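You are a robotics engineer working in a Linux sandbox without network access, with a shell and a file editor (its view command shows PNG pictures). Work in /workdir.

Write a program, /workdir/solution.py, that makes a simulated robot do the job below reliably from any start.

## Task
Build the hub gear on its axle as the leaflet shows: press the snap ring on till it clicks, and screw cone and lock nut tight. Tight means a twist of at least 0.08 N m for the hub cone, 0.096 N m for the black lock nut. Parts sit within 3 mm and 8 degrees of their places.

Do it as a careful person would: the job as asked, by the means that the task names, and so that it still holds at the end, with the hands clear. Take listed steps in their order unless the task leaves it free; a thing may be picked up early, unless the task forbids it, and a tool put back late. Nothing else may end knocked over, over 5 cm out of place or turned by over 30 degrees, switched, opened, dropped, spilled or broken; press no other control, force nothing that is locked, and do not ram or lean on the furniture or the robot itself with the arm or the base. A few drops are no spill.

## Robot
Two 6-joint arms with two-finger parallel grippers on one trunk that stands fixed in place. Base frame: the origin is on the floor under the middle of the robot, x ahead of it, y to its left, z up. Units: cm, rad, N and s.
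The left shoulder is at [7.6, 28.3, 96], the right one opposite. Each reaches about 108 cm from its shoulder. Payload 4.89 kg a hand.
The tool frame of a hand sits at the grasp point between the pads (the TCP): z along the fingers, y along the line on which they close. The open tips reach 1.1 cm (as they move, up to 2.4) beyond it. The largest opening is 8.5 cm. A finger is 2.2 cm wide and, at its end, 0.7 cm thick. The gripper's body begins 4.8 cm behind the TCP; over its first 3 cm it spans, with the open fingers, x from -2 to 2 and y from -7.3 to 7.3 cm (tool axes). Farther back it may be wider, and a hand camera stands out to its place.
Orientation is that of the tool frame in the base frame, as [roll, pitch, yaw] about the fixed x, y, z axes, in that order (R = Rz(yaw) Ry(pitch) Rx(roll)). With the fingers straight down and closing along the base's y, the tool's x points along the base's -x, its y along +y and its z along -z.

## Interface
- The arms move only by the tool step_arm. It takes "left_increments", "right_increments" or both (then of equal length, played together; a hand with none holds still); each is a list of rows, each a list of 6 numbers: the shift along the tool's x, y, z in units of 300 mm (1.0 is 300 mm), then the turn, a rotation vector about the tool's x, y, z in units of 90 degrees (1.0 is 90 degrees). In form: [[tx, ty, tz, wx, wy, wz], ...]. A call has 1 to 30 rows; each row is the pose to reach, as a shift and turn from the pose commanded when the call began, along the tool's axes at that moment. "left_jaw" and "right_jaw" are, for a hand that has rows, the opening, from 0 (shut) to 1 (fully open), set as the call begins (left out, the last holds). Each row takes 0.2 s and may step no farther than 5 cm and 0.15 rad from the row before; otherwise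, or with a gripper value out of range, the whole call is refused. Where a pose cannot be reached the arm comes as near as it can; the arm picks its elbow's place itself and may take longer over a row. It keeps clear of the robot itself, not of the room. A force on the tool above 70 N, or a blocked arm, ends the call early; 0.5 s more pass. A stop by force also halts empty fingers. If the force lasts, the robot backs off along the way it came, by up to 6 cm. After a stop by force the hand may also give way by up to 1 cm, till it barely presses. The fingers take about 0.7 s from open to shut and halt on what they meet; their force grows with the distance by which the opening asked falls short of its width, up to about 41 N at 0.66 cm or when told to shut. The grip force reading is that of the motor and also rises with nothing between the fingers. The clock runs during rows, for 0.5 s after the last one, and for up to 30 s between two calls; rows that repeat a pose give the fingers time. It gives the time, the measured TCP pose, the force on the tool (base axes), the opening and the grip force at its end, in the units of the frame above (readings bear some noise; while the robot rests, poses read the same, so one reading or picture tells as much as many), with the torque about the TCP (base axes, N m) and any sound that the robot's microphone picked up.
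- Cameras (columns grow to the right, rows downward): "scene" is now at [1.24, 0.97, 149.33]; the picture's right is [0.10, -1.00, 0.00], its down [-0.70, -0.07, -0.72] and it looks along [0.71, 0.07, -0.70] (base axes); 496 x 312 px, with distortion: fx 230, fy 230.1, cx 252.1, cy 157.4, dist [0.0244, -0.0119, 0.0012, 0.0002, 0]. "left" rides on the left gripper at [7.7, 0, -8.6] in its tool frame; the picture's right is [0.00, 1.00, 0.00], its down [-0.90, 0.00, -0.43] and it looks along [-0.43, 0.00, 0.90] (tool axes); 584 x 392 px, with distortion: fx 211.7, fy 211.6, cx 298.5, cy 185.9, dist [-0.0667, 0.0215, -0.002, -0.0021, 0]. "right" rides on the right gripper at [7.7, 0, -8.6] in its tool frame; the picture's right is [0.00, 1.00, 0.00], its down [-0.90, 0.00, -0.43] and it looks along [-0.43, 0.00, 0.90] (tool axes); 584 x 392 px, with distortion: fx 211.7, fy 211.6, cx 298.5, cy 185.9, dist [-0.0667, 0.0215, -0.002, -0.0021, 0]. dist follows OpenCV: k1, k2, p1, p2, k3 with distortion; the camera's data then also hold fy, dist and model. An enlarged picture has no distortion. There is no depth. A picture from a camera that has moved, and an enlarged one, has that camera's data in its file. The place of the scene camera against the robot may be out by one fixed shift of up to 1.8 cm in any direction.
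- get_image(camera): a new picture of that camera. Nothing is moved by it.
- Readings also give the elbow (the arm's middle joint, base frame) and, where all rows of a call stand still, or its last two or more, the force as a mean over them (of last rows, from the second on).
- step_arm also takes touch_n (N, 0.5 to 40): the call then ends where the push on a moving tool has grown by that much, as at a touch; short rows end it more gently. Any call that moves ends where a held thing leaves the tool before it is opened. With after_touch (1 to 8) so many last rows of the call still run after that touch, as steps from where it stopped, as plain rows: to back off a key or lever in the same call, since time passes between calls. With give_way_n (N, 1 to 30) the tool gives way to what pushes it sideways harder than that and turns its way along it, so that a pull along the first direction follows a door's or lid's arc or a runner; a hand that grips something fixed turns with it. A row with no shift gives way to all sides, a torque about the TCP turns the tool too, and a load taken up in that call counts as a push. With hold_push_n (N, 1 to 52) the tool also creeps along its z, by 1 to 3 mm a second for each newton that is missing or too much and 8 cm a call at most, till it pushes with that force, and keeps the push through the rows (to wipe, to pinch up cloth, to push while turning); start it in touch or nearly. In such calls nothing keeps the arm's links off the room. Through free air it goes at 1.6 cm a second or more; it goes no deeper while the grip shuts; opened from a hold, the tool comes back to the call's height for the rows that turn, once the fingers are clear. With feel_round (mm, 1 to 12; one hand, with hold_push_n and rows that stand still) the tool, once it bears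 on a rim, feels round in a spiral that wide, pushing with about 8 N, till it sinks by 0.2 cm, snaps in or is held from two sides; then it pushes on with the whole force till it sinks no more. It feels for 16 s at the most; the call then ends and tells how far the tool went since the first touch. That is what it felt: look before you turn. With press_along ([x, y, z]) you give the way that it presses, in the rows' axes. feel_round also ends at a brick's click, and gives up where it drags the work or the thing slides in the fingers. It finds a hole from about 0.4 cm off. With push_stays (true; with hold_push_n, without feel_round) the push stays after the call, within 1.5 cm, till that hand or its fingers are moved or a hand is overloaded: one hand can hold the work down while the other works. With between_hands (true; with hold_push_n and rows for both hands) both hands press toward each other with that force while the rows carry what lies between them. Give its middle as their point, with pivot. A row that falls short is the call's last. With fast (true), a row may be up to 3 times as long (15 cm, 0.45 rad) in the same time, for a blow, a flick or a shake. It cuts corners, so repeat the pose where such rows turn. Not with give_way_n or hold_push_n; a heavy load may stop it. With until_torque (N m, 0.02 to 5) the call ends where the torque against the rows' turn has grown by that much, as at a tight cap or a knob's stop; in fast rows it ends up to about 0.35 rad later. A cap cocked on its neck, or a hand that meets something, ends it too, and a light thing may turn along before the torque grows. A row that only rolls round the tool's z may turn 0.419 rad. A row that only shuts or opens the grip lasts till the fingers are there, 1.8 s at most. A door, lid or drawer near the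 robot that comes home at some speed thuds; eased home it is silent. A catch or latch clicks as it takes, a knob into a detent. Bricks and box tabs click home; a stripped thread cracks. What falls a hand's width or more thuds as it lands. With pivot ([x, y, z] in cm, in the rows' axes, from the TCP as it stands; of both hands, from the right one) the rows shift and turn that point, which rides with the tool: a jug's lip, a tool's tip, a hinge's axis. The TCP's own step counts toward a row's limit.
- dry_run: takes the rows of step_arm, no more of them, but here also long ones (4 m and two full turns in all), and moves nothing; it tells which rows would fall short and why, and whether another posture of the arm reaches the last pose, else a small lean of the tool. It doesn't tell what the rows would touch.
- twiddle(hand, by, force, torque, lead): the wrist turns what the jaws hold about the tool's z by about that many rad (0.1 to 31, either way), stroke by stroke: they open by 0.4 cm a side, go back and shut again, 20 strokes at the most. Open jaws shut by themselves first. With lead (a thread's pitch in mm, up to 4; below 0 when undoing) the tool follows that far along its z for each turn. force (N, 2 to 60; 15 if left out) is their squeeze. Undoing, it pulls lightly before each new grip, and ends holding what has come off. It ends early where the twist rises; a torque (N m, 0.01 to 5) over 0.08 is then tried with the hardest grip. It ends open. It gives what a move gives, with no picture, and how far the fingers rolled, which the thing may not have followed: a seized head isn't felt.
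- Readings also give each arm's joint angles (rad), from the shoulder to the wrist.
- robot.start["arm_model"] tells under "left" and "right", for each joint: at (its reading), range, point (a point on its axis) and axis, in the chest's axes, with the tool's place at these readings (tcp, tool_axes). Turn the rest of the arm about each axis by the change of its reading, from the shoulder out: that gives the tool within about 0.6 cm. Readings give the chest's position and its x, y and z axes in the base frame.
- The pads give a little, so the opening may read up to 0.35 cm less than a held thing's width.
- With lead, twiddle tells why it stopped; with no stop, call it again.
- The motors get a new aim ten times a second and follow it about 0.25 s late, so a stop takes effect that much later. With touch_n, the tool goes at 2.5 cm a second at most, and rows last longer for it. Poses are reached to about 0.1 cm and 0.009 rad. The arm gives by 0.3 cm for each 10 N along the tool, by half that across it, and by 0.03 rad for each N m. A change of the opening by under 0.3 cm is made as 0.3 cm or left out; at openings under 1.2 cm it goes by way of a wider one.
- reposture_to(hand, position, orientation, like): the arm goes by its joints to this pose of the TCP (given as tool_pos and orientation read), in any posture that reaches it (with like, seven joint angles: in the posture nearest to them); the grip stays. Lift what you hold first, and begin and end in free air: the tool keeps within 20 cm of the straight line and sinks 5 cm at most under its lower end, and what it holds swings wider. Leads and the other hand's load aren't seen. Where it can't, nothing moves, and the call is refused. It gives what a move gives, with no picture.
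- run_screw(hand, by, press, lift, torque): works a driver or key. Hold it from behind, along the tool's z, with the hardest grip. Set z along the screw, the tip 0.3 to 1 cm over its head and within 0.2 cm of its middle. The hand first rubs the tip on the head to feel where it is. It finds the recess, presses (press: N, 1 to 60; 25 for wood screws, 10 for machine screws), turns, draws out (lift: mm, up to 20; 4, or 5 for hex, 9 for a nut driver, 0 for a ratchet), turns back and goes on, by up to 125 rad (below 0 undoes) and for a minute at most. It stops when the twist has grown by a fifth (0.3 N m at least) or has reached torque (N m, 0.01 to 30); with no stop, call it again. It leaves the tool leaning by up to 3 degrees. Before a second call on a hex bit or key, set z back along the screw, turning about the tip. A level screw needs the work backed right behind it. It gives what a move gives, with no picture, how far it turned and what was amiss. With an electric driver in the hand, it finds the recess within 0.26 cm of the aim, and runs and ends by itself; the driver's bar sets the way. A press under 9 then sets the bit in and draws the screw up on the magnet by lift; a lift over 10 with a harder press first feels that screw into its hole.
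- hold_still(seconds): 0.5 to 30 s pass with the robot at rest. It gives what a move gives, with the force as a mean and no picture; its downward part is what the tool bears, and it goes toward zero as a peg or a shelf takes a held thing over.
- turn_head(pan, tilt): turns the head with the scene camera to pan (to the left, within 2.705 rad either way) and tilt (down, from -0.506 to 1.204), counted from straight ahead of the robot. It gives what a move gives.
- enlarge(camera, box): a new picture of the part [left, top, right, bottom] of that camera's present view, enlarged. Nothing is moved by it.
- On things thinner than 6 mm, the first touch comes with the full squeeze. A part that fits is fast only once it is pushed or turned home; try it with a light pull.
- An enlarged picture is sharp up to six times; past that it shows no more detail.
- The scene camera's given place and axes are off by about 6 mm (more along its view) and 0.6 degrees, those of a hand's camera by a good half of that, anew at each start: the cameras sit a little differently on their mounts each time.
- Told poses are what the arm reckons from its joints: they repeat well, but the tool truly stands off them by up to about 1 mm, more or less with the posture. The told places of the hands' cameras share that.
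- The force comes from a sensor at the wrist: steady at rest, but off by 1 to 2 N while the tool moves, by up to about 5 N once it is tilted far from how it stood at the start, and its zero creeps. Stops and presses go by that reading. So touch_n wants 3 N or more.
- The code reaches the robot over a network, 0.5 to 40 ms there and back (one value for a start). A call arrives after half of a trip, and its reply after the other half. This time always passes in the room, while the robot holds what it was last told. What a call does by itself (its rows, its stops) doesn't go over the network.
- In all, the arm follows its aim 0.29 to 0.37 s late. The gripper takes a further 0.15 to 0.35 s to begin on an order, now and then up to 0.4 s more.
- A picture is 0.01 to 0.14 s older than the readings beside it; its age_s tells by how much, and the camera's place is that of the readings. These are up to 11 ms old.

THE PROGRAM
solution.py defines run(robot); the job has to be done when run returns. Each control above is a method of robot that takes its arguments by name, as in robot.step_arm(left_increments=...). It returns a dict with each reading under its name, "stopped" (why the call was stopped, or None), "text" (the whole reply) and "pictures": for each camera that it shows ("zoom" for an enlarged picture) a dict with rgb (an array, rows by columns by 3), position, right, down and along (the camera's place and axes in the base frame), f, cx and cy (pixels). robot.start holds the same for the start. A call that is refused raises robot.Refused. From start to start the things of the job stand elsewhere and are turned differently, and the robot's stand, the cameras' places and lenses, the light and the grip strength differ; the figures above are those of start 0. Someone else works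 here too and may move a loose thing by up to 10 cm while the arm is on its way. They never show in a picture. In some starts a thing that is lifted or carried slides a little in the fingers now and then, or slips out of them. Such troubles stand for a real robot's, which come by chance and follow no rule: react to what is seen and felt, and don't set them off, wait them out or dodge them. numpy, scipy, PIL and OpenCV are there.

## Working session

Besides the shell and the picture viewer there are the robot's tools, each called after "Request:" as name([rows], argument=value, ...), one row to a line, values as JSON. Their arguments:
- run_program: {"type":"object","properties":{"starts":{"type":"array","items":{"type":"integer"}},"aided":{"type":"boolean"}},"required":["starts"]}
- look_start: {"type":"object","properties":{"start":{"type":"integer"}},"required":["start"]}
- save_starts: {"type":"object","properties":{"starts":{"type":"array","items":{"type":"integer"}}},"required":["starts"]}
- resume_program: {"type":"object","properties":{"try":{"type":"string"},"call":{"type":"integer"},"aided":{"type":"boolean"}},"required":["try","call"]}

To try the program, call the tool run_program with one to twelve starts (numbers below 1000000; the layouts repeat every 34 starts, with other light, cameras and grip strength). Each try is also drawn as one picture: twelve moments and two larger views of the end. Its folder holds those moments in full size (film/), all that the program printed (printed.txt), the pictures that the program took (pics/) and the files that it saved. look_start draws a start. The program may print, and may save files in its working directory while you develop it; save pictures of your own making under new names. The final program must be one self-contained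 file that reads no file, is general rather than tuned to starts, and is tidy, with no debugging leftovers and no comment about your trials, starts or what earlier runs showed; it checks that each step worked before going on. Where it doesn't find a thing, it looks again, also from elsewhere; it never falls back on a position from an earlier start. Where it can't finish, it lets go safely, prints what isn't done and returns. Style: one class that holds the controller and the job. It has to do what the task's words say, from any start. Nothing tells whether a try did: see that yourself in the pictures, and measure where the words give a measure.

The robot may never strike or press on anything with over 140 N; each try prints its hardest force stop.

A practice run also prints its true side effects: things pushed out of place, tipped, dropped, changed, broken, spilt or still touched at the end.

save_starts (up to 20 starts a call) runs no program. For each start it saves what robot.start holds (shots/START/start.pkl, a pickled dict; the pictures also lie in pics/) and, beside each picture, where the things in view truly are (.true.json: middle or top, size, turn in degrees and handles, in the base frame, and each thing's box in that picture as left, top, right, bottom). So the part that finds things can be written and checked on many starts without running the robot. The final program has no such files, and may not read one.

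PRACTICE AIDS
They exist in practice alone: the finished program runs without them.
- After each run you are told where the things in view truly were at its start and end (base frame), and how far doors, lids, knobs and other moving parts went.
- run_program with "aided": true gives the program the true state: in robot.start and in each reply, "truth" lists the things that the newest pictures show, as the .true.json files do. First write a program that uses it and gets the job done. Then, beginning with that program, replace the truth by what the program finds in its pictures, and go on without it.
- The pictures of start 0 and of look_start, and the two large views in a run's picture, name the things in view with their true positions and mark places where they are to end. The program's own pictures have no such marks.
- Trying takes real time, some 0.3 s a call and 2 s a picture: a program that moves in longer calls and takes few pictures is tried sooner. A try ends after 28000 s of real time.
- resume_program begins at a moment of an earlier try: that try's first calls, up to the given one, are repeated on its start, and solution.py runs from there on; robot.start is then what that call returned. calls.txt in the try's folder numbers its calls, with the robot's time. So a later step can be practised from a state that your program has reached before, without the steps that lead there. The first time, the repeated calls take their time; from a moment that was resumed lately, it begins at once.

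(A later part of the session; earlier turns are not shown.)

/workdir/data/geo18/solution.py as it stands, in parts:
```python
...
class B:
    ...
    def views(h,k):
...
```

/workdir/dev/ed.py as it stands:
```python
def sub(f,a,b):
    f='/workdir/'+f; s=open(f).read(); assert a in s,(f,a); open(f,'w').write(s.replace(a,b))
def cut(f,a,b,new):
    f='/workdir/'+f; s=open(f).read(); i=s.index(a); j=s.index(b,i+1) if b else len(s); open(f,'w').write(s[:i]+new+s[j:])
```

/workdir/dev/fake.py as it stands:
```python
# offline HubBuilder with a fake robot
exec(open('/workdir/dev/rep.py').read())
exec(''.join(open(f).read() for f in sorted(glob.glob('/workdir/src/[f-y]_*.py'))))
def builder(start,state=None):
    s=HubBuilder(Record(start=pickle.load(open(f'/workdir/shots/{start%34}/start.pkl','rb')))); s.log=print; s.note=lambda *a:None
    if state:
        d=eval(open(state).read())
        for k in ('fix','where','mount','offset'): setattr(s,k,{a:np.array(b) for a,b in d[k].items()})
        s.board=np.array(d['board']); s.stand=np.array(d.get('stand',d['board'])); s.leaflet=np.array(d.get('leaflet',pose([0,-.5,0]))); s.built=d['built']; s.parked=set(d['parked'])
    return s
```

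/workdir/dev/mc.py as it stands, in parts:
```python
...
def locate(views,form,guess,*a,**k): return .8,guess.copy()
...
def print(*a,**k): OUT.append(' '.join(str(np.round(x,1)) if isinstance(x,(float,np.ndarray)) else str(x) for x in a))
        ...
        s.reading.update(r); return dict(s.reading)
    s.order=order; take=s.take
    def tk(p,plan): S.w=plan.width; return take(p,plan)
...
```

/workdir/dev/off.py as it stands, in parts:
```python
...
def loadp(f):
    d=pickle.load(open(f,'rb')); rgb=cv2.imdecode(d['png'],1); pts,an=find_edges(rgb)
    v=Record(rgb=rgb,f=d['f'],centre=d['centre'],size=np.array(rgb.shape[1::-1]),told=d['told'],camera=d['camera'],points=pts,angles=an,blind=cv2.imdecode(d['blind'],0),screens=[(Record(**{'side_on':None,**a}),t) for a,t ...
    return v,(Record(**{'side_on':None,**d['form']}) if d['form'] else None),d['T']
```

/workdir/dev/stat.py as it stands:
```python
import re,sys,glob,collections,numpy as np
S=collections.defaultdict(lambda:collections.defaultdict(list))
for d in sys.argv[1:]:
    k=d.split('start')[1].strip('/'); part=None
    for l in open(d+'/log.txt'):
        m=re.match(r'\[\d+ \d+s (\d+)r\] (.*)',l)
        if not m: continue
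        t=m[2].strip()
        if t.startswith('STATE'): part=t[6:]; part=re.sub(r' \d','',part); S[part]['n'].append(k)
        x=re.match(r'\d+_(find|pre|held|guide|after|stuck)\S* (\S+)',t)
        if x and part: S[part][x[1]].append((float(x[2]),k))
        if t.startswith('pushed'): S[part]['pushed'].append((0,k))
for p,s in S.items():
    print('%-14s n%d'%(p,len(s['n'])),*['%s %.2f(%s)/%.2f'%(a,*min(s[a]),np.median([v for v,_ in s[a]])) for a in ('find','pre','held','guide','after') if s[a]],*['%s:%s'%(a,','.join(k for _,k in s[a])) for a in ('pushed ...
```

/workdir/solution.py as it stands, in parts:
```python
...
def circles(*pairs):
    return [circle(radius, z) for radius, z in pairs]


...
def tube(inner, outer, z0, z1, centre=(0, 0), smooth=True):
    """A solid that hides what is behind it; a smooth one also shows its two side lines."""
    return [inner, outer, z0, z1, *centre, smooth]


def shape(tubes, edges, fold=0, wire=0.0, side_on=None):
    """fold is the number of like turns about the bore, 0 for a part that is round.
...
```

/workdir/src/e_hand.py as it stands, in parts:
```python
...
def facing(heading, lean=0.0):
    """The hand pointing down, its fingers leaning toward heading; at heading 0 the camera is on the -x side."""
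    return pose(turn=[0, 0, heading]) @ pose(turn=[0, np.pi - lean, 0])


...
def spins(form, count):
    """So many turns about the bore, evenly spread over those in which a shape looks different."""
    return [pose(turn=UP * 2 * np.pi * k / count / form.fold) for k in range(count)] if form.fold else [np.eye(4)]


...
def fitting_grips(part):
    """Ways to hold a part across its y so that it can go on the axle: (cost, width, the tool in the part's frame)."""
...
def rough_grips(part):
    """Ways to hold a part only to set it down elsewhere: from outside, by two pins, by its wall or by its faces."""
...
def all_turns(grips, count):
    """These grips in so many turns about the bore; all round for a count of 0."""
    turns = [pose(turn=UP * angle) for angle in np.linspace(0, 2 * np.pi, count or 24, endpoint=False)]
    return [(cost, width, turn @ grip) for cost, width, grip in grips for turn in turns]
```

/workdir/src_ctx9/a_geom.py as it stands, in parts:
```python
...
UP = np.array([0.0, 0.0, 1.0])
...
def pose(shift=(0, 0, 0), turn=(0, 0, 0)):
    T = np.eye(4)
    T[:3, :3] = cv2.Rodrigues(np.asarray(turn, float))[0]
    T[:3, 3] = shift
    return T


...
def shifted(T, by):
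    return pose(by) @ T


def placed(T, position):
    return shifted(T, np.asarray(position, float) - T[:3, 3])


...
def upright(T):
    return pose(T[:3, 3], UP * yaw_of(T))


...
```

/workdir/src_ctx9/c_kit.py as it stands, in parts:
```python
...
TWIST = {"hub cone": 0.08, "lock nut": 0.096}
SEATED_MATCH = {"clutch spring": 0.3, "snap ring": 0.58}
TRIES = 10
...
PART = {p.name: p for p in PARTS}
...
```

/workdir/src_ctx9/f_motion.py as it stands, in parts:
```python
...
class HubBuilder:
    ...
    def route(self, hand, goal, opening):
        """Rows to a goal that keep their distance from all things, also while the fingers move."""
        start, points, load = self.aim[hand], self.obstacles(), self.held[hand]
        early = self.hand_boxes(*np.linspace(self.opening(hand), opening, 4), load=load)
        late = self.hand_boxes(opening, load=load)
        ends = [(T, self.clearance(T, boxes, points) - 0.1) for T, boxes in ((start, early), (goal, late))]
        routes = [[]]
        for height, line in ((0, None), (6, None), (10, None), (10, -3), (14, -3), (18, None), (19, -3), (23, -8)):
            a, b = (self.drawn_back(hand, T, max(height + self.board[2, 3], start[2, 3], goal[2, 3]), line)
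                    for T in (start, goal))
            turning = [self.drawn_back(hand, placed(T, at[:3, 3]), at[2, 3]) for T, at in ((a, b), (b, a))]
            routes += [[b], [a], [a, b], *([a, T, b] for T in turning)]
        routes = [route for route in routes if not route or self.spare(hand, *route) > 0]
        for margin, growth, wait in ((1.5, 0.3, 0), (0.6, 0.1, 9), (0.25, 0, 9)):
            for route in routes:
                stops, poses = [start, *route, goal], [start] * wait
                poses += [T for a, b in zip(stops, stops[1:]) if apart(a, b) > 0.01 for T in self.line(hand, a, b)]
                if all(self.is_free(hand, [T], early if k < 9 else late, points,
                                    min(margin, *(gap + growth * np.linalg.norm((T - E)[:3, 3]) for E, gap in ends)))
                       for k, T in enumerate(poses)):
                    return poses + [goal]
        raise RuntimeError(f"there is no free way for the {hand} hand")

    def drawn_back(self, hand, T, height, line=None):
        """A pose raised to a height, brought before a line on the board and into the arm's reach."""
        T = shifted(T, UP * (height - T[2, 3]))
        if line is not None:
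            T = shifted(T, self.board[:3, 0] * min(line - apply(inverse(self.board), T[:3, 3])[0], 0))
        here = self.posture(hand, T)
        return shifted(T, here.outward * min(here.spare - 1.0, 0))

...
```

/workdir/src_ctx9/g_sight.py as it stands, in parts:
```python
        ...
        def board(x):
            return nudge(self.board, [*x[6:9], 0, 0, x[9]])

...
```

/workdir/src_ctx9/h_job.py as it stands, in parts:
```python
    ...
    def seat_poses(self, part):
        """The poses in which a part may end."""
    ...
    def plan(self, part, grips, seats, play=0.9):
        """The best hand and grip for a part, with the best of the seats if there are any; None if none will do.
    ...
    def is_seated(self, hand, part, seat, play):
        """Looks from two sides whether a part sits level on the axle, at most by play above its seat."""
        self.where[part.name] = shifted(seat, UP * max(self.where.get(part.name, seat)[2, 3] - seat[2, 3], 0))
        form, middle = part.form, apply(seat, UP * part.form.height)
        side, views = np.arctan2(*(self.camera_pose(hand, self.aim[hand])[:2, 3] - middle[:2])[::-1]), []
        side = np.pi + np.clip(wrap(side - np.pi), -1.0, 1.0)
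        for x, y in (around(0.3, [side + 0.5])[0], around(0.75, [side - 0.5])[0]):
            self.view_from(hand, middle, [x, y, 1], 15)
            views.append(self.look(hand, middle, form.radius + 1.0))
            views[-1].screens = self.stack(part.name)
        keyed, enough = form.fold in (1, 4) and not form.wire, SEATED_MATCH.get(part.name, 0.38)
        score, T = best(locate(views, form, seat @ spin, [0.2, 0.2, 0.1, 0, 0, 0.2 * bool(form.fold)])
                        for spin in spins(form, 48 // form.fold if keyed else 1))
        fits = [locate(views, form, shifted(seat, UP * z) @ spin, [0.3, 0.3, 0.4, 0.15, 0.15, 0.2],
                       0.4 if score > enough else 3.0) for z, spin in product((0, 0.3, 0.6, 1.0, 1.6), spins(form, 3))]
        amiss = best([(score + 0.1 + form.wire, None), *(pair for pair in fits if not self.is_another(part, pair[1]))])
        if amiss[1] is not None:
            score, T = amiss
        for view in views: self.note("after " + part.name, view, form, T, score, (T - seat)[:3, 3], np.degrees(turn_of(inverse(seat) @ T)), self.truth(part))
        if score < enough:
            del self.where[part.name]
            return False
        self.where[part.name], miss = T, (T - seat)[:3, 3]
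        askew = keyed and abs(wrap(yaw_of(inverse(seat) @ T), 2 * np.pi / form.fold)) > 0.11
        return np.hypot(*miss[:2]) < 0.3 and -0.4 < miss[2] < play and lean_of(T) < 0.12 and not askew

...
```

```bash
cd /workdir && sed 's/^    s.order=order; take=s.take/    s.order=order; take=s.take; rt=s.route\n    def route(h,g,o):\n        try: return rt(h,g,o)\n        except RuntimeError:\n            P=s.obstacles(); bx=s.hand_boxes(o,load=s.held[h]); ib=inverse(s.board)\n            _print("NOWAY",[f.name for f in traceback.extract_stack()[-5:-1]],bool(s.held[h]))\n            for T in (s.aim[h],g): w=s.posture(h,T).wrists; _print("   ",apply(ib,T[:3,3]).round(1),(ib@T)[:3,2].round(2),(ib@T)[:3,0].round(2),"clear %.2f wrist %.2f spare %.1f"%(s.clearance(T,bx,P),np.linalg.norm(P[:,None]-w,axis=2).min(),s.spare(h,T)),apply(ib,w).round(1).tolist())\n            raise\n    s.route=route/' dev/mc.py > dev/mc2.py; for k in 2006 2026 2030 2041; do python3 dev/mc2.py $k $((k+1)) | cut -c1-420 | (head -9; tail -1); done
```

```text
NOWAY ['mount_part', 'fit_on', 'see_guide', 'travel'] True
    [ 18.6 -26.8   4.8] [ 0.52  0.48 -0.71] [0.52 0.48 0.71] clear 0.31 wrist 12.94 spare 1.0 [[5.9, -38.3, 21.9], [-2.4, -37.2, 16.5]]
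    [ 0.5  2.1 17. ] [ 0.    0.71 -0.71] [0.   0.71 0.71] clear 1.60 wrist 23.65 spare 3.8 [[0.5, -15.0, 34.1], [-9.4, -16.2, 32.8]]
NOWAY ['persist', 'recover', 'put_aside', 'travel'] True
    [ 18.6 -26.8   7. ] [ 0.52  0.48 -0.71] [0.52 0.48 0.71] clear 0.31 wrist 14.02 spare 1.1 [[5.9, -38.3, 24.1], [-2.4, -37.2, 18.7]]
    [-9.4  0.5  6. ] [ 0.71  0.   -0.71] [0.71 0.   0.71] clear 1.30 wrist 25.43 spare 20.2 [[-26.5, 0.5, 23.1], [-33.2, -2.5, 16.3]]
NOWAY ['persist', 'recover', 'put_aside', 'travel'] True
    [ 18.6 -26.8   7.5] [ 0.52  0.48 -0.71] [0.52 0.48 0.71] clear 0.31 wrist 14.27 spare 1.1 [[5.9, -38.3, 24.6], [-2.4, -37.2, 19.2]]
    [-9.4  0.5  6. ] [ 0.71  0.   -0.71] [0.71 0.   0.71] clear 1.30 wrist 25.43 spare 20.2 [[-26.5, 0.5, 23.1], [-33.2, -2.5, 16.3]]
NOWAY ['move_aside', 'tk', 'take', 'travel'] False
    [-32.8 -48.7  30.8] [ 0. -0. -1.] [-1.    0.05 -0.  ] clear 29.93 wrist 56.52 spare 33.2 [[-32.8, -48.7, 55.0], [-41.7, -44.1, 55.0]]
    [ 19.1 -34.    4.8] [ 0.49 -0.51 -0.71] [ 0.49 -0.51  0.71] clear 0.07 wrist 11.76 spare 3.3 [[7.3, -21.6, 21.9], [-1.1, -22.1, 16.5]]
NOWAY ['move_aside', 'tk', 'take', 'travel'] False
    [-32.8 -48.7  30.8] [ 0. -0. -1.] [-1.    0.05 -0.  ] clear 29.93 wrist 56.52 spare 33.2 [[-32.8, -48.7, 55.0], [-41.7, -44.1, 55.0]]
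    [ 19.1 -34.    4.8] [ 0.49 -0.51 -0.71] [-0.49  0.51 -0.71] clear 0.07 wrist 11.76 spare 3.3 [[7.3, -21.6, 21.9], [-1.1, -22.1, 16.5]]
NOWAY ['move_aside', 'tk', 'take', 'travel'] False
    [-32.8 -48.7  30.8] [ 0. -0. -1.] [-1.    0.05 -0.  ] clear 29.93 wrist 56.52 spare 33.2 [[-32.8, -48.7, 55.0], [-41.7, -44.1, 55.0]]
    [ 19.1 -34.    4.8] [ 0.49 -0.51 -0.71] [ 0.49 -0.51  0.71] clear 0.07 wrist 11.76 spare 3.3 [[7.3, -21.6, 21.9], [-1.1, -22.1, 16.5]]
NOWAY ['mount_part', 'tk', 'take', 'travel'] False
    [-25.6 -48.3  30.8] [ 0.  0. -1.] [-0.98 -0.18 -0.  ] clear 30.79 wrist 53.29 spare 33.2 [[-25.6, -48.3, 55.0], [-35.3, -45.9, 55.0]]
    [ 15.7 -31.2   4.8] [ 0.  0. -1.] [-0.73 -0.68 -0.  ] clear 0.15 wrist 9.93 spare 2.5 [[15.7, -31.2, 29.0], [5.7, -31.9, 29.0]]
2030 1 ok ball ring [ 15.7 -31.2] 0 [ 96. -39.] :: PLAN  right lean 0 cost 0.7 gap 0.40 drop 0.0 spare 2.1 | : there is no free way for the right hand | PLAN  right lean 5 cost 0.7 gap 0.47 drop 0.0 spare 4.4
NOWAY ['mount_part', 'fit_on', 'see_guide', 'travel'] True
    [16.6 27.5  5. ] [ 0.33 -0.5  -0.8 ] [ 0.44 -0.67  0.6 ] clear 0.10 wrist 18.94 spare 1.1 [[8.6, 39.6, 24.3], [-0.8, 37.9, 21.5]]
    [-0.1 -0.7 17.2] [-0.  -0.6 -0.8] [-0.  -0.8  0.6] clear 1.60 wrist 25.33 spare 5.8 [[-0.1, 13.9, 36.5], [-10.0, 15.0, 35.7]]
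NOWAY ['persist', 'recover', 'put_aside', 'travel'] True
    [16.6 27.5  7. ] [ 0.33 -0.5  -0.8 ] [ 0.44 -0.67  0.6 ] clear 0.10 wrist 18.93 spare 1.1 [[8.6, 39.6, 26.3], [-0.8, 37.9, 23.5]]
    [-9.3  4.4  6.3] [ 0.57  0.   -0.82] [0.82 0.   0.57] clear 1.22 wrist 26.69 spare 23.9 [[-23.2, 4.4, 26.2], [-31.1, 6.8, 20.6]]
NOWAY ['persist', 'recover', 'put_aside', 'travel'] True
    [16.6 27.5  7.5] [ 0.33 -0.5  -0.8 ] [ 0.44 -0.67  0.6 ] clear 0.10 wrist 18.94 spare 1.0 [[8.6, 39.6, 26.8], [-0.8, 37.9, 24.0]]
    [-9.3  4.4  6.3] [ 0.57  0.   -0.82] [0.82 0.   0.57] clear 1.22 wrist 26.69 spare 23.9 [[-23.2, 4.4, 26.2], [-31.1, 6.8, 20.6]]
```

```bash
cd /workdir && python3 - <<'EOF'
exec(open('/workdir/dev/ed.py').read())
p='/workdir/src/f_motion.py'
s=open(p).read()
old=s[s.index("        routes = [[]]\n"):s.index("        routes = [route for route in routes if not route or")]
new='''        routes = [[]]
        levels = (0, None), (6, None), (10, None), (10, -3), (14, -3), (18, None), (19, -3), (23, -8)
        for back, (height, line) in product((0, 5), levels):
            out, into = (T @ pose([0, 0, -back]) for T in (start, goal))
            a, b = (self.drawn_back(hand, T, max(height + self.board[2, 3], out[2, 3], into[2, 3]), line)
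                    for T in (out, into))
            turning = [self.drawn_back(hand, placed(T, at[:3, 3]), at[2, 3]) for T, at in ((a, b), (b, a))]
            routes += [[out, *route, into] if back else route
                       for route in ([b], [a], [a, b], *([a, T, b] for T in turning))]
'''
open(p,'w').write(s.replace(old,new))
EOF
for k in 2006 2026 2030 2041; do timeout 140 python3 dev/mc2.py $k $((k+1)) > /tmp/a.txt; head -3 /tmp/a.txt | cut -c1-300; tail -1 /tmp/a.txt | cut -c1-300; done
```

```text
NOWAY ['mount_part', 'fit_on', 'see_guide', 'travel'] True
    [ 18.6 -26.8   4.8] [ 0.52  0.48 -0.71] [0.52 0.48 0.71] clear 0.31 wrist 12.94 spare 1.0 [[5.9, -38.3, 21.9], [-2.4, -37.2, 16.5]]
    [ 0.5  2.1 17. ] [ 0.    0.71 -0.71] [0.   0.71 0.71] clear 1.60 wrist 23.65 spare 3.8 [[0.5, -15.0, 34.1], [-9.4, -16.2, 32.8]]
2006 2 ok ball ring [ 19.2 -26.2] 0 [106. -14.] :: PLAN  right lean 45 cost 5.0 gap 0.09 drop 0.0 spare 5.0 | : there is no free way for the right hand | ASIDE [-8.5  0.5  0. ] 0.0 135.0 | : there is no free way for the right hand | ASIDE [-8.5  0.5  0. ] 0.0 135.0 | : there is no free way for the r
2026 17 ok hub cone [ 19.7 -34.6] 0 [104. -31.] :: PLAN  right lean 45 cost 6.6 gap 0.01 | ASIDE [-8.5  0.5  0. ] 0.0 135.0 | : the  could not be taken to the axle as it lay | PLAN  left lean 0 cost 0.4 gap 0.68 drop 0.0 spare 4.0
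2026 17 ok hub cone [ 19.7 -34.6] 0 [104. -31.] :: PLAN  right lean 45 cost 6.6 gap 0.01 | ASIDE [-8.5  0.5  0. ] 0.0 135.0 | : the  could not be taken to the axle as it lay | PLAN  left lean 0 cost 0.4 gap 0.68 drop 0.0 spare 4.0
NOWAY ['mount_part', 'tk', 'take', 'travel'] False
    [-25.6 -48.3  30.8] [ 0.  0. -1.] [-0.98 -0.18 -0.  ] clear 30.79 wrist 53.29 spare 33.2 [[-25.6, -48.3, 55.0], [-35.3, -45.9, 55.0]]
    [ 15.7 -31.2   4.8] [ 0.  0. -1.] [-0.73 -0.68 -0.  ] clear 0.15 wrist 9.93 spare 2.5 [[15.7, -31.2, 29.0], [5.7, -31.9, 29.0]]
2030 1 ok ball ring [ 15.7 -31.2] 0 [ 96. -39.] :: PLAN  right lean 0 cost 0.7 gap 0.40 drop 0.0 spare 2.1 | : there is no free way for the right hand | PLAN  right lean 5 cost 0.7 gap 0.47 drop 0.0 spare 4.4
2041 9 ok gear ring [17.1 26.8] 0 [106.  38.] :: PLAN  left lean 37 cost 3.9 gap 0.28 drop 0.0 spare 6.0
2041 9 ok gear ring [17.1 26.8] 0 [106.  38.] :: PLAN  left lean 37 cost 3.9 gap 0.28 drop 0.0 spare 6.0
```

```bash
cd /workdir && cat > dev/t.py <<'EOF'
exec(open('/workdir/dev/fake.py').read())
s=builder(13,'/workdir/runs/026_start115/state_416.txt')
v,f,T=loadp('/workdir/runs/026_start115/191_find_hub_cone.pkl')
p=PART['hub cone']; s.where[p.name]=T
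g=all_turns(fitting_grips(p),p.flats)
print('fit',bool(s.plan(p,g,s.seat_poses(p))))
pl=s.plan(p,rough_grips(p),[]) or s.plan(p,rough_grips(p),[],.45)
s.aim['right']=placed(facing(0), s.arm['right'].base + [46, -6, 10])
print(len(s.route('right',shifted(pl.lying@pl.grip,UP*3.5),pl.width+2.5)))
# empty ball ring scored as a cage, and the seated cage
c=PART['ball cage']
for d in sorted(glob.glob('/workdir/runs/02[456]_*')):
    out=[]
    for tag in ('after_ball_ring','after_ball_cage'):
        fs=sorted(glob.glob(d+'/*_'+tag+'.pkl'))[-2:]
        if len(fs)<2: continue
        V=[loadp(f) for f in fs]; views=[x[0] for x in V]
        if tag.endswith('ring'):
            R=V[0][2]; seat=shifted(upright(R),UP*(7.98-7.12))
            for v in views: v.screens=v.screens+[(PART['ball ring'].form,R)]
        else: seat=upright(V[0][2])
        sc=[locate(views,c.form,seat@sp,[0.2,0.2,0.1,0,0,0.2])[0] for sp in spins(c.form,3)]
        out.append(np.round(sc,2))
    print(d[-12:],*out)
EOF
cd dev && python3 t.py
```

```text
fit False
PLAN hub cone right lean 45 cost 6.5 gap 0.03
62
s/024_start1 [0.22 0.21 0.21] [0.66 0.46 0.44]
/024_start11 [0.17 0.18 0.18] [0.46 0.41 0.34]
/024_start13 [0.19 0.19 0.2 ] [0.59 0.46 0.45]
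/024_start14 [0.23 0.23 0.21] [0.53 0.43 0.4 ]
/024_start15 [0.19 0.19 0.19] [0.66 0.46 0.47]
/024_start17 [0.21 0.2  0.21] [0.65 0.47 0.43]
s/024_start3 [0.23 0.2  0.19] [0.62 0.46 0.47]
s/024_start4 [0.2  0.2  0.19] [0.63 0.45 0.46]
s/024_start5 [0.2  0.22 0.23] [0.64 0.45 0.47]
s/024_start6 [0.21 0.22 0.23] [0.63 0.47 0.45]
s/024_start7 [0.21 0.17 0.17] [0.6  0.47 0.45]
s/024_start9 [0.22 0.23 0.21] [0.59 0.44 0.44]
/025_start68 [0.19 0.21 0.21] [0.6  0.45 0.44]
/025_start69 [0.18 0.19 0.2 ] [0.59 0.42 0.41]
/025_start70
/025_start72
/025_start74 [0.2  0.19 0.19] [0.61 0.43 0.41]
/025_start76
/025_start78 [0.22 0.21 0.24] [0.66 0.48 0.45]
/025_start80 [0.15 0.16 0.17] [0.58 0.44 0.44]
/025_start82 [0.25 0.24 0.24] [0.59 0.43 0.42]
/025_start84 [0.22 0.2  0.22] [0.64 0.44 0.45]
/025_start86 [0.19 0.2  0.21] [0.54 0.43 0.4 ]
/025_start87 [0.19 0.19 0.2 ] [0.55 0.42 0.43]
026_start104 [0.2  0.22 0.16] [0.58 0.4  0.38]
026_start105 [0.21 0.21 0.23] [0.69 0.35 0.43]
026_start107 [0.19 0.2  0.22] [0.56 0.47 0.44]
026_start109 [0.18 0.18 0.21] [0.59 0.46 0.47]
026_start110 [0.2 0.2 0.2] [0.61 0.42 0.44]
026_start111 [0.16 0.19 0.22] [0.61 0.4  0.45]
026_start113 [0.16 0.15 0.21] [0.61 0.43 0.46]
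026_start115 [0.19 0.17 0.16] [0.48 0.36 0.36]
026_start117 [0.21 0.24 0.2 ] [0.48 0.42 0.42]
026_start119 [0.19 0.18 0.19] [0.64 0.45 0.45]
026_start121 [0.2  0.21 0.21] [0.64 0.46 0.42]
/026_start72 [0.21 0.18 0.2 ] [0.58 0.35 0.43]
```

```bash
cd /workdir && cat > dev/t.py <<'EOF'
exec(open('/workdir/dev/fake.py').read())
c=PART['ball cage']
fs=sorted(glob.glob('/workdir/runs/026_start104/*_after_ball_cage.pkl'))
for k in range(0,len(fs),2):
    V=[loadp(f) for f in fs[k:k+2]]; views=[x[0] for x in V]; seat=upright(V[0][2])
    print(round(views[0].meta['score'],2),np.round([locate(views,c.form,seat@sp,[0.2,0.2,0.1,0,0,0.2])[0] for sp in spins(c.form,6)],2))
EOF
cd dev && python3 t.py; cd ..; python3 dev/stat.py runs/026_* | cut -c1-150
```

```text
0.37 [0.39 0.6  0.59 0.41 0.41 0.41]
0.33 [0.38 0.65 0.34 0.44 0.43 0.45]
0.38 [0.39 0.39 0.57 0.48 0.37 0.43]
0.57 [0.58 0.38 0.4  0.42 0.38 0.38]
planet carrier n12 find 0.55(111)/0.61 pre 0.47(104)/0.56 held 0.54(110)/0.58 guide 0.60(110)/0.81 after 0.53(104)/0.57 pushed:109,109
sun gear       n12 pre 0.76(115)/0.83 held 0.70(115)/0.75 guide 0.67(111)/0.76 after 0.45(109)/0.67
planet gear    n48 pre 0.79(105)/0.89 held 0.67(115)/0.87 guide 0.48(72)/0.55 after 0.47(104)/0.79 pushed:107,121
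carrier plate  n12 pre 0.66(104)/0.68 held 0.54(115)/0.64 guide 0.40(115)/0.49 after 0.62(104)/0.69
gear ring      n12 find 0.73(109)/0.80 pre 0.72(115)/0.83 held 0.71(115)/0.87 guide 0.59(115)/0.65 after 0.69(109)/0.82
clutch         n12 pre 0.70(105)/0.76 held 0.73(121)/0.81 guide 0.72(110)/0.76 after 0.52(121)/0.64
clutch spring  n12 find 0.49(115)/0.57 pre 0.48(115)/0.60 held 0.44(115)/0.54 guide 0.65(110)/0.75 after 0.43(104)/0.52 pushed:110,110,113
spring collar  n12 pre 0.72(115)/0.74 held 0.59(115)/0.73 guide 0.62(111)/0.75 after 0.49(115)/0.69 pushed:105,107,121,72
ball ring      n12 find 0.00(119)/0.66 pre 0.54(115)/0.69 held 0.51(115)/0.62 guide 0.72(115)/0.82 after 0.56(115)/0.67
ball cage      n12 find 0.00(104)/0.00 pre 0.64(104)/0.74 held 0.53(121)/0.64 guide 0.58(115)/0.62 after 0.33(104)/0.55
driver         n12 find 0.48(117)/0.78 pre 0.63(115)/0.80 held 0.72(121)/0.84 guide 0.48(117)/0.70 after 0.64(117)/0.81 pushed:115,117
hub sprocket   n12 find 0.83(110)/0.83 pre 0.73(115)/0.80 held 0.70(115)/0.79 guide 0.80(113)/0.82 after 0.77(115)/0.80
snap ring      n12 pre 0.85(115)/0.92 held 0.88(115)/0.94 guide 0.75(110)/0.80 after 0.69(111)/0.90
hub cone       n12 find 0.00(115)/0.64 pre 0.00(115)/0.76 held 0.66(104)/0.79 guide 0.61(110)/0.75 after 0.51(111)/0.71 pushed:104,105,107,109,110,111
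lock washer    n11 pre 0.74(117)/0.78 held 0.76(109)/0.83 guide 0.62(109)/0.73 after 0.71(119)/0.77
lock nut       n11 pre 0.77(107)/0.82 held 0.69(121)/0.81 guide 0.61(109)/0.76 after 0.68(111)/0.76 pushed:104,105,107,109,110,111,113,117,119,121,72
```

```bash
cd /workdir && python3 - <<'EOF'
p='/workdir/src/h_job.py'
s=open(p).read()
old="for spin in spins(form, 48 // form.fold if keyed else 1))"
assert old in s
s=s.replace(old,"for spin in spins(form, 48 // form.fold if keyed else 1 if form.wire else 6))")
open(p,'w').write(s)
p='/workdir/src/c_kit.py'
s=open(p).read()
s=s.replace('SEATED_MATCH = {"clutch spring": 0.3, "snap ring": 0.58}','SEATED_MATCH = {"clutch spring": 0.3, "ball cage": 0.35, "snap ring": 0.58}')
open(p,'w').write(s)
EOF
(timeout 550 python3 dev/dry.py 4 > /tmp/a.txt 2>&1 & SLIP="planet gear 2,lock nut" timeout 550 python3 dev/dry.py 14 > /tmp/b.txt 2>&1; wait); tail -5 /tmp/a.txt | cut -c1-250; tail -12 /tmp/b.txt | cut -c1-250; cat dev/final.py dev/main.py; cat src/a_geom.py src/b_shapes.py
```

```text
The hub is built.
4 341 3019 41s
planet gear 2: the left hand did not get where it was sent
ASIDE [-7.56  -4.431  0.   ] 0.0 175.0
REACH hub cone -0.14807106710127016 ['screw', 'run_down', 'move', 'follow']
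REACH hub cone -0.14807106710125595 ['persist', 'screw', 'move', 'follow']
lock nut: the left hand did not get where it was sent
ASIDE [-8.54   0.483  0.014] 0.9999999999999002 165.00000000000003
The hub is built.
14 387 3980 64s
# builds the clean solution.py from src/
import glob,re,sys,py_compile
out=[]
for f in sorted(glob.glob('/workdir/src/[a-h]_*.py')):
    for l in open(f):
        if re.search(r'self\.(log|note|snapshot|truth)\(',l) or l.rstrip().endswith('#dev'): continue
        out.append(l)
s=''.join(out).rstrip()+'\n\n\ndef run(robot):\n    HubBuilder(robot).build()\n'
s=re.sub(r'\n+(# -{20,})',r'\n\n\n\1',s)
s=re.sub(r'\n{3,}(    )',r'\n\n\1',s)
dst=sys.argv[1] if len(sys.argv)>1 else '/workdir/solution.py'
open(dst,'w').write(s); py_compile.compile(dst,doraise=True)
for n,l in enumerate(s.split('\n'),1):
    if len(l)>120: print('LONG',n,len(l),l.strip()[:70])
print(len(s.split('\n')),'lines')

def run(robot):
    s = Dev(robot)
    try:
        if STATE:
            s.restore(STATE); s.take_stock = lambda v: None; s.map_bench = lambda: None
            PARTS[:] = [p for p in PARTS if p.name not in s.built]
        else:
            stock = s.take_stock
            def ts(views):
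                for v in views: s.note('tile', v, None, None, 0)
                stock(views)
            s.take_stock = ts
        s.build(); s.log('END', len(s.built))
    except Exception:
        s.log(traceback.format_exc()); print("CRASH")
"""Builds the hub gear on its axle, part by part, in the order of the leaflet.

Lengths are in cm, angles in rad. A pose is a 4 x 4 matrix. The frame of a part has its origin
in the middle of its underside and z along its bore.
"""
from contextlib import suppress
from functools import cache
from itertools import combinations, product
from types import SimpleNamespace as Record

import cv2
import numpy as np
from scipy.optimize import least_squares
from scipy.spatial import cKDTree
from scipy.spatial.transform import Rotation

UP = np.array([0.0, 0.0, 1.0])
HANDS = ("left", "right")
WIDE = (8, 8, 8, 5, 5, 3, 3, 2, 2, 1.5, 1.5)


# ---------------------------------------------------------------- poses

def unit(v):
    v = np.asarray(v, float)
    return v / np.maximum(np.linalg.norm(v, axis=-1, keepdims=True), 1e-9)


def wrap(angle, period=2 * np.pi):
    return (angle + period / 2) % period - period / 2


def pose(shift=(0, 0, 0), turn=(0, 0, 0)):
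    T = np.eye(4)
    T[:3, :3] = cv2.Rodrigues(np.asarray(turn, float))[0]
    T[:3, 3] = shift
    return T


def inverse(T):
    out = np.eye(4)
    out[:3, :3] = T[:3, :3].T
    out[:3, 3] = -T[:3, 3] @ T[:3, :3]
    return out


def apply(T, points):
    return np.asarray(points, float) @ T[:3, :3].T + T[:3, 3]


def shifted(T, by):
    return pose(by) @ T


def placed(T, position):
    return shifted(T, np.asarray(position, float) - T[:3, 3])


def turn_of(T):
    return Rotation.from_matrix(T[:3, :3]).as_rotvec()


def blend(a, b, share):
    step = inverse(a) @ b
    return a @ pose(share * step[:3, 3], share * turn_of(step))


def apart(a, b):
    """How far two poses differ; a turn counts by its way at a radius of 8."""
    step = inverse(a) @ b
    return np.linalg.norm(np.r_[step[:3, 3], 8 * turn_of(step)])


def yaw_of(T):
    return np.arctan2(T[1, 0] - T[0, 1], T[0, 0] + T[1, 1])


def lean_of(T):
    return np.arccos(np.clip(T[2, 2], -1, 1))


def upright(T):
    return pose(T[:3, 3], UP * yaw_of(T))


def around(radius, angles):
    return np.column_stack([radius * np.cos(angles), radius * np.sin(angles)])


# ---------------------------------------------------------------- shapes of the parts

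def path(corners, closed=True, spacing=0.1):
    """Points and tangents along straight edges, kept off the corners."""
    corners = np.asarray(corners, float)
    ends = np.roll(corners, -1, 0) if closed else corners[1:]
    rows = []
    for a, b in zip(corners, ends):
        count = max(1, int(np.linalg.norm(b - a) / spacing))
        rows += [[*(a + (b - a) * (i + 0.7) / (count + 0.4)), *unit(b - a)] for i in range(count)]
    return np.array(rows)


def circle(radius, z, centre=(0, 0), gap=0.0):
    """Points and tangents along a level circle; a gap of that half angle faces -y."""
    count = int(min(14 + 24 * radius, 56))
    a = gap - np.pi / 2 + (np.arange(count) + 0.5) * 2 * (np.pi - gap) / count
    return np.column_stack([around(radius, a) + centre, np.full(count, z),
                            -np.sin(a), np.cos(a), np.zeros(count)])


def circles(*pairs):
    return [circle(radius, z) for radius, z in pairs]


def level(outline, z):
    return np.column_stack([outline, np.full(len(outline), z)])


def teeth(count, root, tip, foot, crest, phase=0.0):
    """Outline of a toothed wheel; foot and crest are a tooth's half widths as parts of the pitch."""
    steps = np.arange(count)[:, None] + [-foot, -crest, crest, foot]
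    return around(np.tile([root, tip, tip, root], count), phase + steps.ravel() * 2 * np.pi / count)


def hexagon(flats, z0, z1):
    outline = around(flats / np.sqrt(3), np.arange(6) * np.pi / 3)
    posts = [path([[*p, z0], [*p, z1]], False) for p in outline]
    return np.vstack([path(level(outline, z0)), path(level(outline, z1)), *posts])


def tube(inner, outer, z0, z1, centre=(0, 0), smooth=True):
    """A solid that hides what is behind it; a smooth one also shows its two side lines."""
    return [inner, outer, z0, z1, *centre, smooth]


def shape(tubes, edges, fold=0, wire=0.0, side_on=None):
    """fold is the number of like turns about the bore, 0 for a part that is round.
    With wire, the edges are the middle line of a wire of that radius.
    side_on is the shape that stands in for this one where it is seen from the side."""
    tubes = np.array(tubes, float)
    return Record(tubes=tubes, edges=np.vstack(edges), fold=fold, wire=wire, side_on=side_on, hull=hull_points(tubes),
                  radius=(tubes[:, 1] + np.hypot(*tubes[:, 4:6].T)).max(), height=tubes[:, 3].max())


def turned(rings, tubes=(), edges=(), fold=0):
    """A shape of stacked, chamfered rings (inner, outer, z0, z1), with further tubes and edges."""
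    pairs = []
    for inner, outer, z0, z1 in rings:
        pairs += [(outer - 0.04, z1), (outer, z1 - 0.04), (outer - 0.01, z0 + 0.02),
                  (inner + 0.07, z1), (inner, z1 - 0.07), (inner + 0.02, z0 + 0.04)]
    return shape([*(tube(*ring) for ring in rings), *tubes], [*circles(*pairs), *edges], fold)


def hidden(tubes, points, eye):
    """Which points the tubes hide from the eye, all in the tubes' frame."""
    skin = 0.04
    ray = (eye - points)[:, None]
    rise = np.where(np.abs(ray[..., 2]) < 1e-6, 1e-6, ray[..., 2])
    low = (tubes[:, 2] + skin - points[:, 2:]) / rise
    high = (tubes[:, 3] - skin - points[:, 2:]) / rise
    t0, t1 = np.maximum(np.minimum(low, high), 0), np.minimum(np.maximum(low, high), 1)
    start = points[:, None, :2] - tubes[:, 4:6]
    a, b, c = (ray[..., :2] ** 2).sum(-1) + 1e-9, (start * ray[..., :2]).sum(-1), (start ** 2).sum(-1)
    nearest, first, last = (a * t * t + 2 * b * t + c for t in (np.clip(-b / a, t0, t1), t0, t1))
    return ((t0 < t1) & (tubes[:, 0] < tubes[:, 1]) & (nearest < (tubes[:, 1] - skin) ** 2)
            & (np.maximum(first, last) > (tubes[:, 0] + skin) ** 2)).any(1)


def seen_edges(form, eye):
    """The points and tangents of a shape that show as edges from the eye (in the shape's frame)."""
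    if form.side_on and abs(unit(eye)[2]) < 0.55:
        form = form.side_on
    rows = [form.edges]
    if form.wire:
        across = unit(np.cross(eye - form.edges[:, :3], form.edges[:, 3:]))
        rows = [form.edges + np.pad(side * form.wire * across, ((0, 0), (0, 3))) for side in (-1, 1)]
    for _, radius, z0, z1, x, y, smooth in form.tubes:
        distance = np.hypot(eye[0] - x, eye[1] - y)
        count = min(25, int((z1 - z0) * distance / np.linalg.norm(eye - [x, y, z1]) / (0.06 + 0.05 * radius)))
        if smooth and count and distance > 1.3 * radius:
            heights = z0 + (np.arange(count) + 0.5) * (z1 - z0) / count
            sides = np.arctan2(eye[1] - y, eye[0] - x) + np.arccos(radius / distance) * np.array([-1, 1])
            rows += [[[x + dx, y + dy, z, 0, 0, 1] for z in heights] for dx, dy in around(radius, sides)]
    rows = np.vstack(rows)
    end_on = np.abs((unit(eye - rows[:, :3]) * rows[:, 3:]).sum(1)) > 0.96
    return rows[~end_on & ~hidden(form.tubes, rows[:, :3], eye)]


def joined(members):
    """One shape from upright (shape, pose) pairs."""
    tubes, edges = [], []
    for form, T in members:
        moved = form.tubes.copy()
        moved[:, 2:4] += T[2, 3]
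        moved[:, 4:6] = apply(T, level(moved[:, 4:6], 0))[:, :2]
        tubes += list(moved)
        edges.append(np.hstack([apply(T, form.edges[:, :3]), form.edges[:, 3:] @ T[:3, :3].T]))
    return shape(tubes, edges)


def hull_points(tubes):
    """Points on the walls and tops of tubes."""
    points = []
    for inner, outer, z0, z1, x, y, _ in tubes:
        rings = [(outer, z) for z in np.linspace(z0, z1, int((z1 - z0) / 0.4) + 2)]
        rings += [(r, z1) for r in np.arange(outer - 0.6, inner - 0.01, -0.6)] + [(inner, z1)] * int(inner > 2)
        for radius, z in rings:
            angles = np.linspace(0, 2 * np.pi, int(10 + 11 * radius), endpoint=False)
            points.append(level(around(radius, angles) + [x, y], z))
    return np.vstack(points)
```

```bash
cd /workdir && python3 dev/final.py && grep -nE "truth|traceback|pickle|open\(|#dev|\.info|self\.(log|note)" solution.py; grep -n "#" solution.py | cut -c1-130; python3 - <<'EOF'
import ast,re
s=open('/workdir/solution.py').read(); t=ast.parse(s)
names=[n.name for n in ast.walk(t) if isinstance(n,ast.FunctionDef)]+[x.id for n in t.body if isinstance(n,ast.Assign) for x in n.targets if isinstance(x,ast.Name)]
print('unused:',[n for n in names if len(re.findall(r'\b'+n+r'\b',s))<2])
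for f in [n for n in ast.walk(t) if isinstance(n,ast.FunctionDef)]:
    st={x.id for x in ast.walk(f) if isinstance(x,ast.Name) and isinstance(x.ctx,ast.Store)}|{a.arg for a in f.args.args}
    ld={x.id for x in ast.walk(f) if isinstance(x,ast.Name) and isinstance(x.ctx,ast.Load)}
    if st-ld-{'_','self'}: print(f.name,st-ld-{'_','self'})
EOF
cat src/d_vision.py
```

```text
LONG 259 121 return shape([tube(2.42, 2.85, 0, 2.2)], circles((2.81, 2.2), (2.85, 2
1886 lines
22:# ---------------------------------------------------------------- poses
90:# ---------------------------------------------------------------- shapes of the parts
213:# ---------------------------------------------------------------- the kit
214:# The board's frame has its origin on the board under the axle, x toward the leaflet.
362:# ---------------------------------------------------------------- pictures
576:# ---------------------------------------------------------------- the hand and its surroundings
684:# ---------------------------------------------------------------- finding loose parts
817:# ---------------------------------------------------------------- grips
868:# ---------------------------------------------------------------- the robot and the job
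892:    # ------------------------------------------------------------ arms
1091:    # ------------------------------------------------------------ looking
1245:    # ------------------------------------------------------------ finding parts
1354:    # ------------------------------------------------------------ planning a grip
1449:    # ------------------------------------------------------------ taking and fitting a part
1731:    # ------------------------------------------------------------ snap ring and threads
1827:    # ------------------------------------------------------------ the job
unused: ['__init__']

# ---------------------------------------------------------------- pictures

def find_edges(rgb, blur=1.0):
    """Sub-pixel edge points of a picture and the angles of their normals."""
    image = cv2.GaussianBlur(np.sqrt(rgb.astype(np.float32) + 10), (0, 0), blur)
    gx, gy = (cv2.Scharr(image, cv2.CV_32F, *order) / 32 for order in ((1, 0), (0, 1)))
    xx, yy, xy = (gx * gx).sum(2), (gy * gy).sum(2), (gx * gy).sum(2)
    angle = 0.5 * np.arctan2(2 * xy, xx - yy)
    strength = np.sqrt(np.hypot(xx - yy, 2 * xy))
    v, u = np.indices(strength.shape, dtype=np.float32)
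    du, dv = np.cos(angle), np.sin(angle)
    far_back, back, on, far_on = (
        cv2.remap(strength, u + k * du, v + k * dv, cv2.INTER_LINEAR, borderMode=cv2.BORDER_REPLICATE)
        for k in (-3, -1, 1, 3))
    grain = max(1.4 * np.percentile(strength, 30), 0.02)
    ridge = (strength > back) & (strength >= on) & (strength > 2.0 * grain + np.minimum(far_back, far_on))
    _, labels, stats, _ = cv2.connectedComponentsWithStats(ridge.astype(np.uint8))
    ridge &= (stats[labels, cv2.CC_STAT_AREA] >= 8) | (strength > 7 * grain)
    step = 0.5 * (back - on)[ridge] / (back + on - 2 * strength)[ridge]
    return np.column_stack([u[ridge] + step * du[ridge], v[ridge] + step * dv[ridge]]), angle[ridge]


def make_view(picture, fix, offset):
    """A picture without distortion, with its edges and its camera's told and corrected pose."""
    rgb = np.ascontiguousarray(picture["rgb"], np.uint8)
    f, cx, cy = picture["f"], picture["cx"], picture["cy"]
    if picture.get("dist") is not None:
        lens = np.array([[f, 0, cx], [0, picture.get("fy", f), cy], [0, 0, 1]])
        ideal = np.array([[f, 0, cx], [0, f, cy], [0, 0, 1]])
        maps = cv2.initUndistortRectifyMap(lens, np.array(picture["dist"], float), None, ideal,
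                                           rgb.shape[1::-1], cv2.CV_32FC1)
        rgb = cv2.remap(rgb, *maps, cv2.INTER_CUBIC, borderMode=cv2.BORDER_REPLICATE)
    told = shifted(told_camera(picture), offset)
    points, angles = find_edges(rgb)
    return Record(rgb=rgb, f=f, centre=np.array([cx, cy]) - 0.5, size=np.array(rgb.shape[1::-1]), told=told,
                  camera=told @ fix, points=points, angles=angles, blind=np.zeros(rgb.shape[:2], np.uint8),
                  screens=[], trees={}, maps={})


def told_camera(picture):
    axes = np.column_stack([picture["right"], picture["down"], picture["along"]])
    return pose(picture["position"], Rotation.from_matrix(axes).as_rotvec())


def pixels(view, points):
    """Where points given in the camera's frame lie in the picture."""
    return view.f * points[..., :2] / np.maximum(points[..., 2:], 0.3) + view.centre


def project(view, points):
    return pixels(view, apply(inverse(view.camera), points))


def on_plane(view, uv, z):
    """The points at height z that lie at these pixels."""
    flat = (np.asarray(uv, float) - view.centre) / view.f
    rays = flat @ view.camera[:3, :2].T + view.camera[:3, 2]
    return view.camera[:3, 3] + rays * (z - view.camera[2, 3]) / np.minimum(rays[..., 2:], -1e-3)


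def in_sight(view, uv):
    inside = ((uv > 3) & (uv < view.size - 4)).all(-1)
    u, v = np.clip(np.rint(uv), 0, view.size - 1).astype(int).T
    return inside & (view.blind[v, u] == 0)


def outline(view, form, relative):
    """The edges of a shape at a pose in the camera's frame: points, pixels and their normals' angles."""
    rows = seen_edges(form, inverse(relative)[:3, 3])
    points = apply(relative, rows[:, :3])
    uv = pixels(view, points)
    keep = in_sight(view, uv)
    for other, T in view.screens:
        into = inverse(T) @ view.camera
        keep &= ~hidden(other.tubes, apply(into, points), into[:3, 3])
    rows, uv = rows[keep], uv[keep]
    along = pixels(view, apply(relative, rows[:, :3] + 0.01 * rows[:, 3:])) - uv
    return rows[:, :3], uv, np.arctan2(along[:, 0], -along[:, 1])


def nearest_edges(view, uv, angles, reach):
    """For each pixel the nearest edge point that runs the same way, and whether one lies within reach."""
    def keyed(where, angle):
        return np.column_stack([where, around(1.3 * reach, 2 * angle)])

    if not len(uv) or not len(view.points):
        return uv, np.zeros(len(uv), bool)
    if reach not in view.trees:
        view.trees[reach] = cKDTree(keyed(view.points, view.angles))
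    distance, index = view.trees[reach].query(keyed(uv, angles), distance_upper_bound=reach)
    found = np.isfinite(distance)
    return view.points[np.where(found, index, 0)], found


def edge_maps(view, cell):
    """Per direction, a coarse picture of how near an edge of that direction is."""
    if cell not in view.maps:
        width, height = view.size // cell + 2
        u, v = np.clip(np.rint(view.points / cell), 0, None).astype(int).T
        maps = []
        for k in range(12):
            mine = np.abs(wrap(view.angles - k * np.pi / 12, np.pi)) < 0.3
            free = np.ones((height, width), np.uint8)
            free[v[mine], u[mine]] = 0
            near = np.exp(-0.4 * np.minimum(cv2.distanceTransform(free, cv2.DIST_L2, 3), 9) ** 2)
            maps.append(near - 0.7 * cv2.blur(near, (13, 13)))
        view.maps[cell] = np.array(maps)
    return view.maps[cell]


def all_round(angles, counts):
    """The sum of counts for edges at these angles, lessened as they run one way: a straight line counts nothing."""
    return np.sqrt(np.abs(counts.sum(-1) ** 2 - np.abs(counts @ np.exp(2j * angles)) ** 2))


def slide(view, form, T, span, cell=2, count=1):
    """Slides a shape's outline up to span pixels over a picture; gives the best (score, pose) pairs."""
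    _, uv, angles = outline(view, form, inverse(view.camera) @ T)
    if len(uv) < 10:
        return []
    chosen = np.linspace(0, len(uv) - 1, min(len(uv), 120)).astype(int)
    maps, n = edge_maps(view, cell), int(span / cell) + 1
    sums = np.zeros((12, 2 * n + 1, 2 * n + 1), np.float32)
    directions = np.rint(angles[chosen] * 12 / np.pi).astype(int) % 12
    for (u, v), k in zip(np.rint(uv[chosen] / cell).astype(int).tolist(), directions.tolist()):
        patch = maps[k, max(v - n, 0):v + n + 1, max(u - n, 0):u + n + 1]
        top, left = max(n - v, 0), max(n - u, 0)
        sums[k, top:top + patch.shape[0], left:left + patch.shape[1]] += patch
    total = all_round(np.arange(12) * np.pi / 12, np.maximum(sums, 0).transpose(1, 2, 0))
    middle = apply(T, [0, 0, form.height / 2])
    found = []
    for _ in range(count):
        v, u = np.unravel_index(total.argmax(), total.shape)
        there = on_plane(view, project(view, middle) + cell * np.array([u - n, v - n]), middle[2])
        found.append((total[v, u] / len(chosen), shifted(T, there - middle)))
        total[max(v - 2, 0):v + 3, max(u - 2, 0):u + 3] = -np.inf
    return found


def fit(sightings, slack, reaches=(5, 5, 3, 3, 2, 2, 1.5, 1.5)):
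    """Finds the numbers x that lay outlines on edges.

    sightings(x) lists (view, shape, pose in the camera's frame); slack is how far each x may well be from 0.
    """
    slack = np.asarray(slack, float)
    x, free = np.zeros(len(slack)), np.flatnonzero(slack)
    for reach in reaches:
        nudged = [sightings(x + 1e-4 * np.eye(len(x))[i]) for i in free]
        normal, pull = np.diag(slack[free] ** -2.0), -x[free] / slack[free] ** 2
        for k, (view, form, relative) in enumerate(sightings(x)):
            points, uv, angles = outline(view, form, relative)
            edge, found = nearest_edges(view, uv, angles, reach)
            points, uv, across = points[found], uv[found], around(1, angles[found])
            miss = ((edge[found] - uv) * across).sum(1)
            slope = np.column_stack([((pixels(view, apply(other[k][2], points)) - uv) * across).sum(1) / 1e-4
                                     for other in nudged])
            weight = 0.3 / (1 + (miss / (0.35 * reach)) ** 2) / reach
            normal += slope.T @ (slope * weight[:, None])
            pull += slope.T @ (miss * weight)
        x[free] += np.linalg.solve(normal, pull)
    return x


def match(sightings):
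    """The share of the outlines that lies on edges; it is less where hardly any of them show."""
    matched = shown = whole = 0.0
    for view, form, relative in sightings:
        _, uv, angles = outline(view, form, relative)
        matched += all_round(angles, nearest_edges(view, uv, angles, 1.5)[1])
        shown += all_round(angles, np.ones(len(angles)))
        whole += len(seen_edges(form, inverse(relative)[:3, 3]))
    return matched / max(shown, 0.3 * whole, 20)


def ranked(found):
    return sorted(found, key=lambda pair: -pair[0])


def best(found):
    return ranked(found)[0]


def nudge(T, x, height=0.0):
    """A pose shifted by x[:3] and turned by x[3:] about the point at this height on its own z."""
    middle = apply(T, [0, 0, height])
    return pose(middle + x[:3], x[3:6]) @ shifted(T, -middle)


def settle(views, form, T, slack, **options):
    """Refines a part's pose in some views; gives (match, pose)."""
    def sightings(x):
        return [(view, form, inverse(view.camera) @ nudge(T, x, form.height / 2)) for view in views]

    x = fit(sightings, slack, **options)
    return match(sightings(x)), nudge(T, x, form.height / 2)


def kept_in_range(view, form, T, guess):
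    """One view tells the distance of a small part poorly: moves its pose along the ray toward the guess."""
    middle = apply(T, UP * form.height / 2)
    ray = unit(middle - view.camera[:3, 3])
    weights, trust = ray / np.square([0.08, 0.08, 0.12]), (form.radius / (0.14 + 3 * form.wire)) ** 2
    return shifted(T, ray * (weights @ (apply(guess, UP * form.height / 2) - middle)) / (weights @ ray + trust))


def locate(views, form, guess, slack, span=0.4):
    """Finds a shape within span of a guessed pose; gives (match, pose)."""
    scale = views[0].f / apply(inverse(views[0].camera), guess[:3, 3])[2]
    cell = int(np.clip(scale / 22, 2, 5))
    starts = [guess] + [T for _, T in slide(views[0], form, guess, span * scale, cell, count=2)]
    reaches = (2.5 * cell, 2.5 * cell, 1.5 * cell, 1.5 * cell, cell, cell, 2, 1.5)
    return best(settle(views, form, T, slack, reaches=reaches) for T in starts)
```

```bash
cd /workdir && python3 - <<'EOF'
p='/workdir/src/c_kit.py'
s=open(p).read()
old="    return shape([tube(2.42, 2.85, 0, 2.2)], circles("
assert old in s
s=s.replace(old,"    return shape([tube(2.42, 2.85, 0, 2.2)],\n                 circles(")
open(p,'w').write(s)
EOF
python3 dev/final.py && cp solution.py final_027.py && tail -20 solution.py && python3 -c "import solution"
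```

```text
1887 lines
        try:
            self.take_stock(self.map_bench())
            for part in PARTS:
                self.persist(self.mount_part, part)
                if part.name == "snap ring":
                    self.persist(self.press_snap_ring, part)
                if part.name in TWIST:
                    self.persist(self.screw, part)
                self.built.append(part.name)
            print("The hub is built.")
        except (RuntimeError, ValueError) as trouble:
            print(f"Stopped: {trouble}. Not done: {', '.join(p.name for p in PARTS if p.name not in self.built)}.")
            with suppress(RuntimeError, ValueError):
                if any(self.held.values()):
                    self.recover()
        self.withdraw()


def run(robot):
    HubBuilder(robot).build()
```

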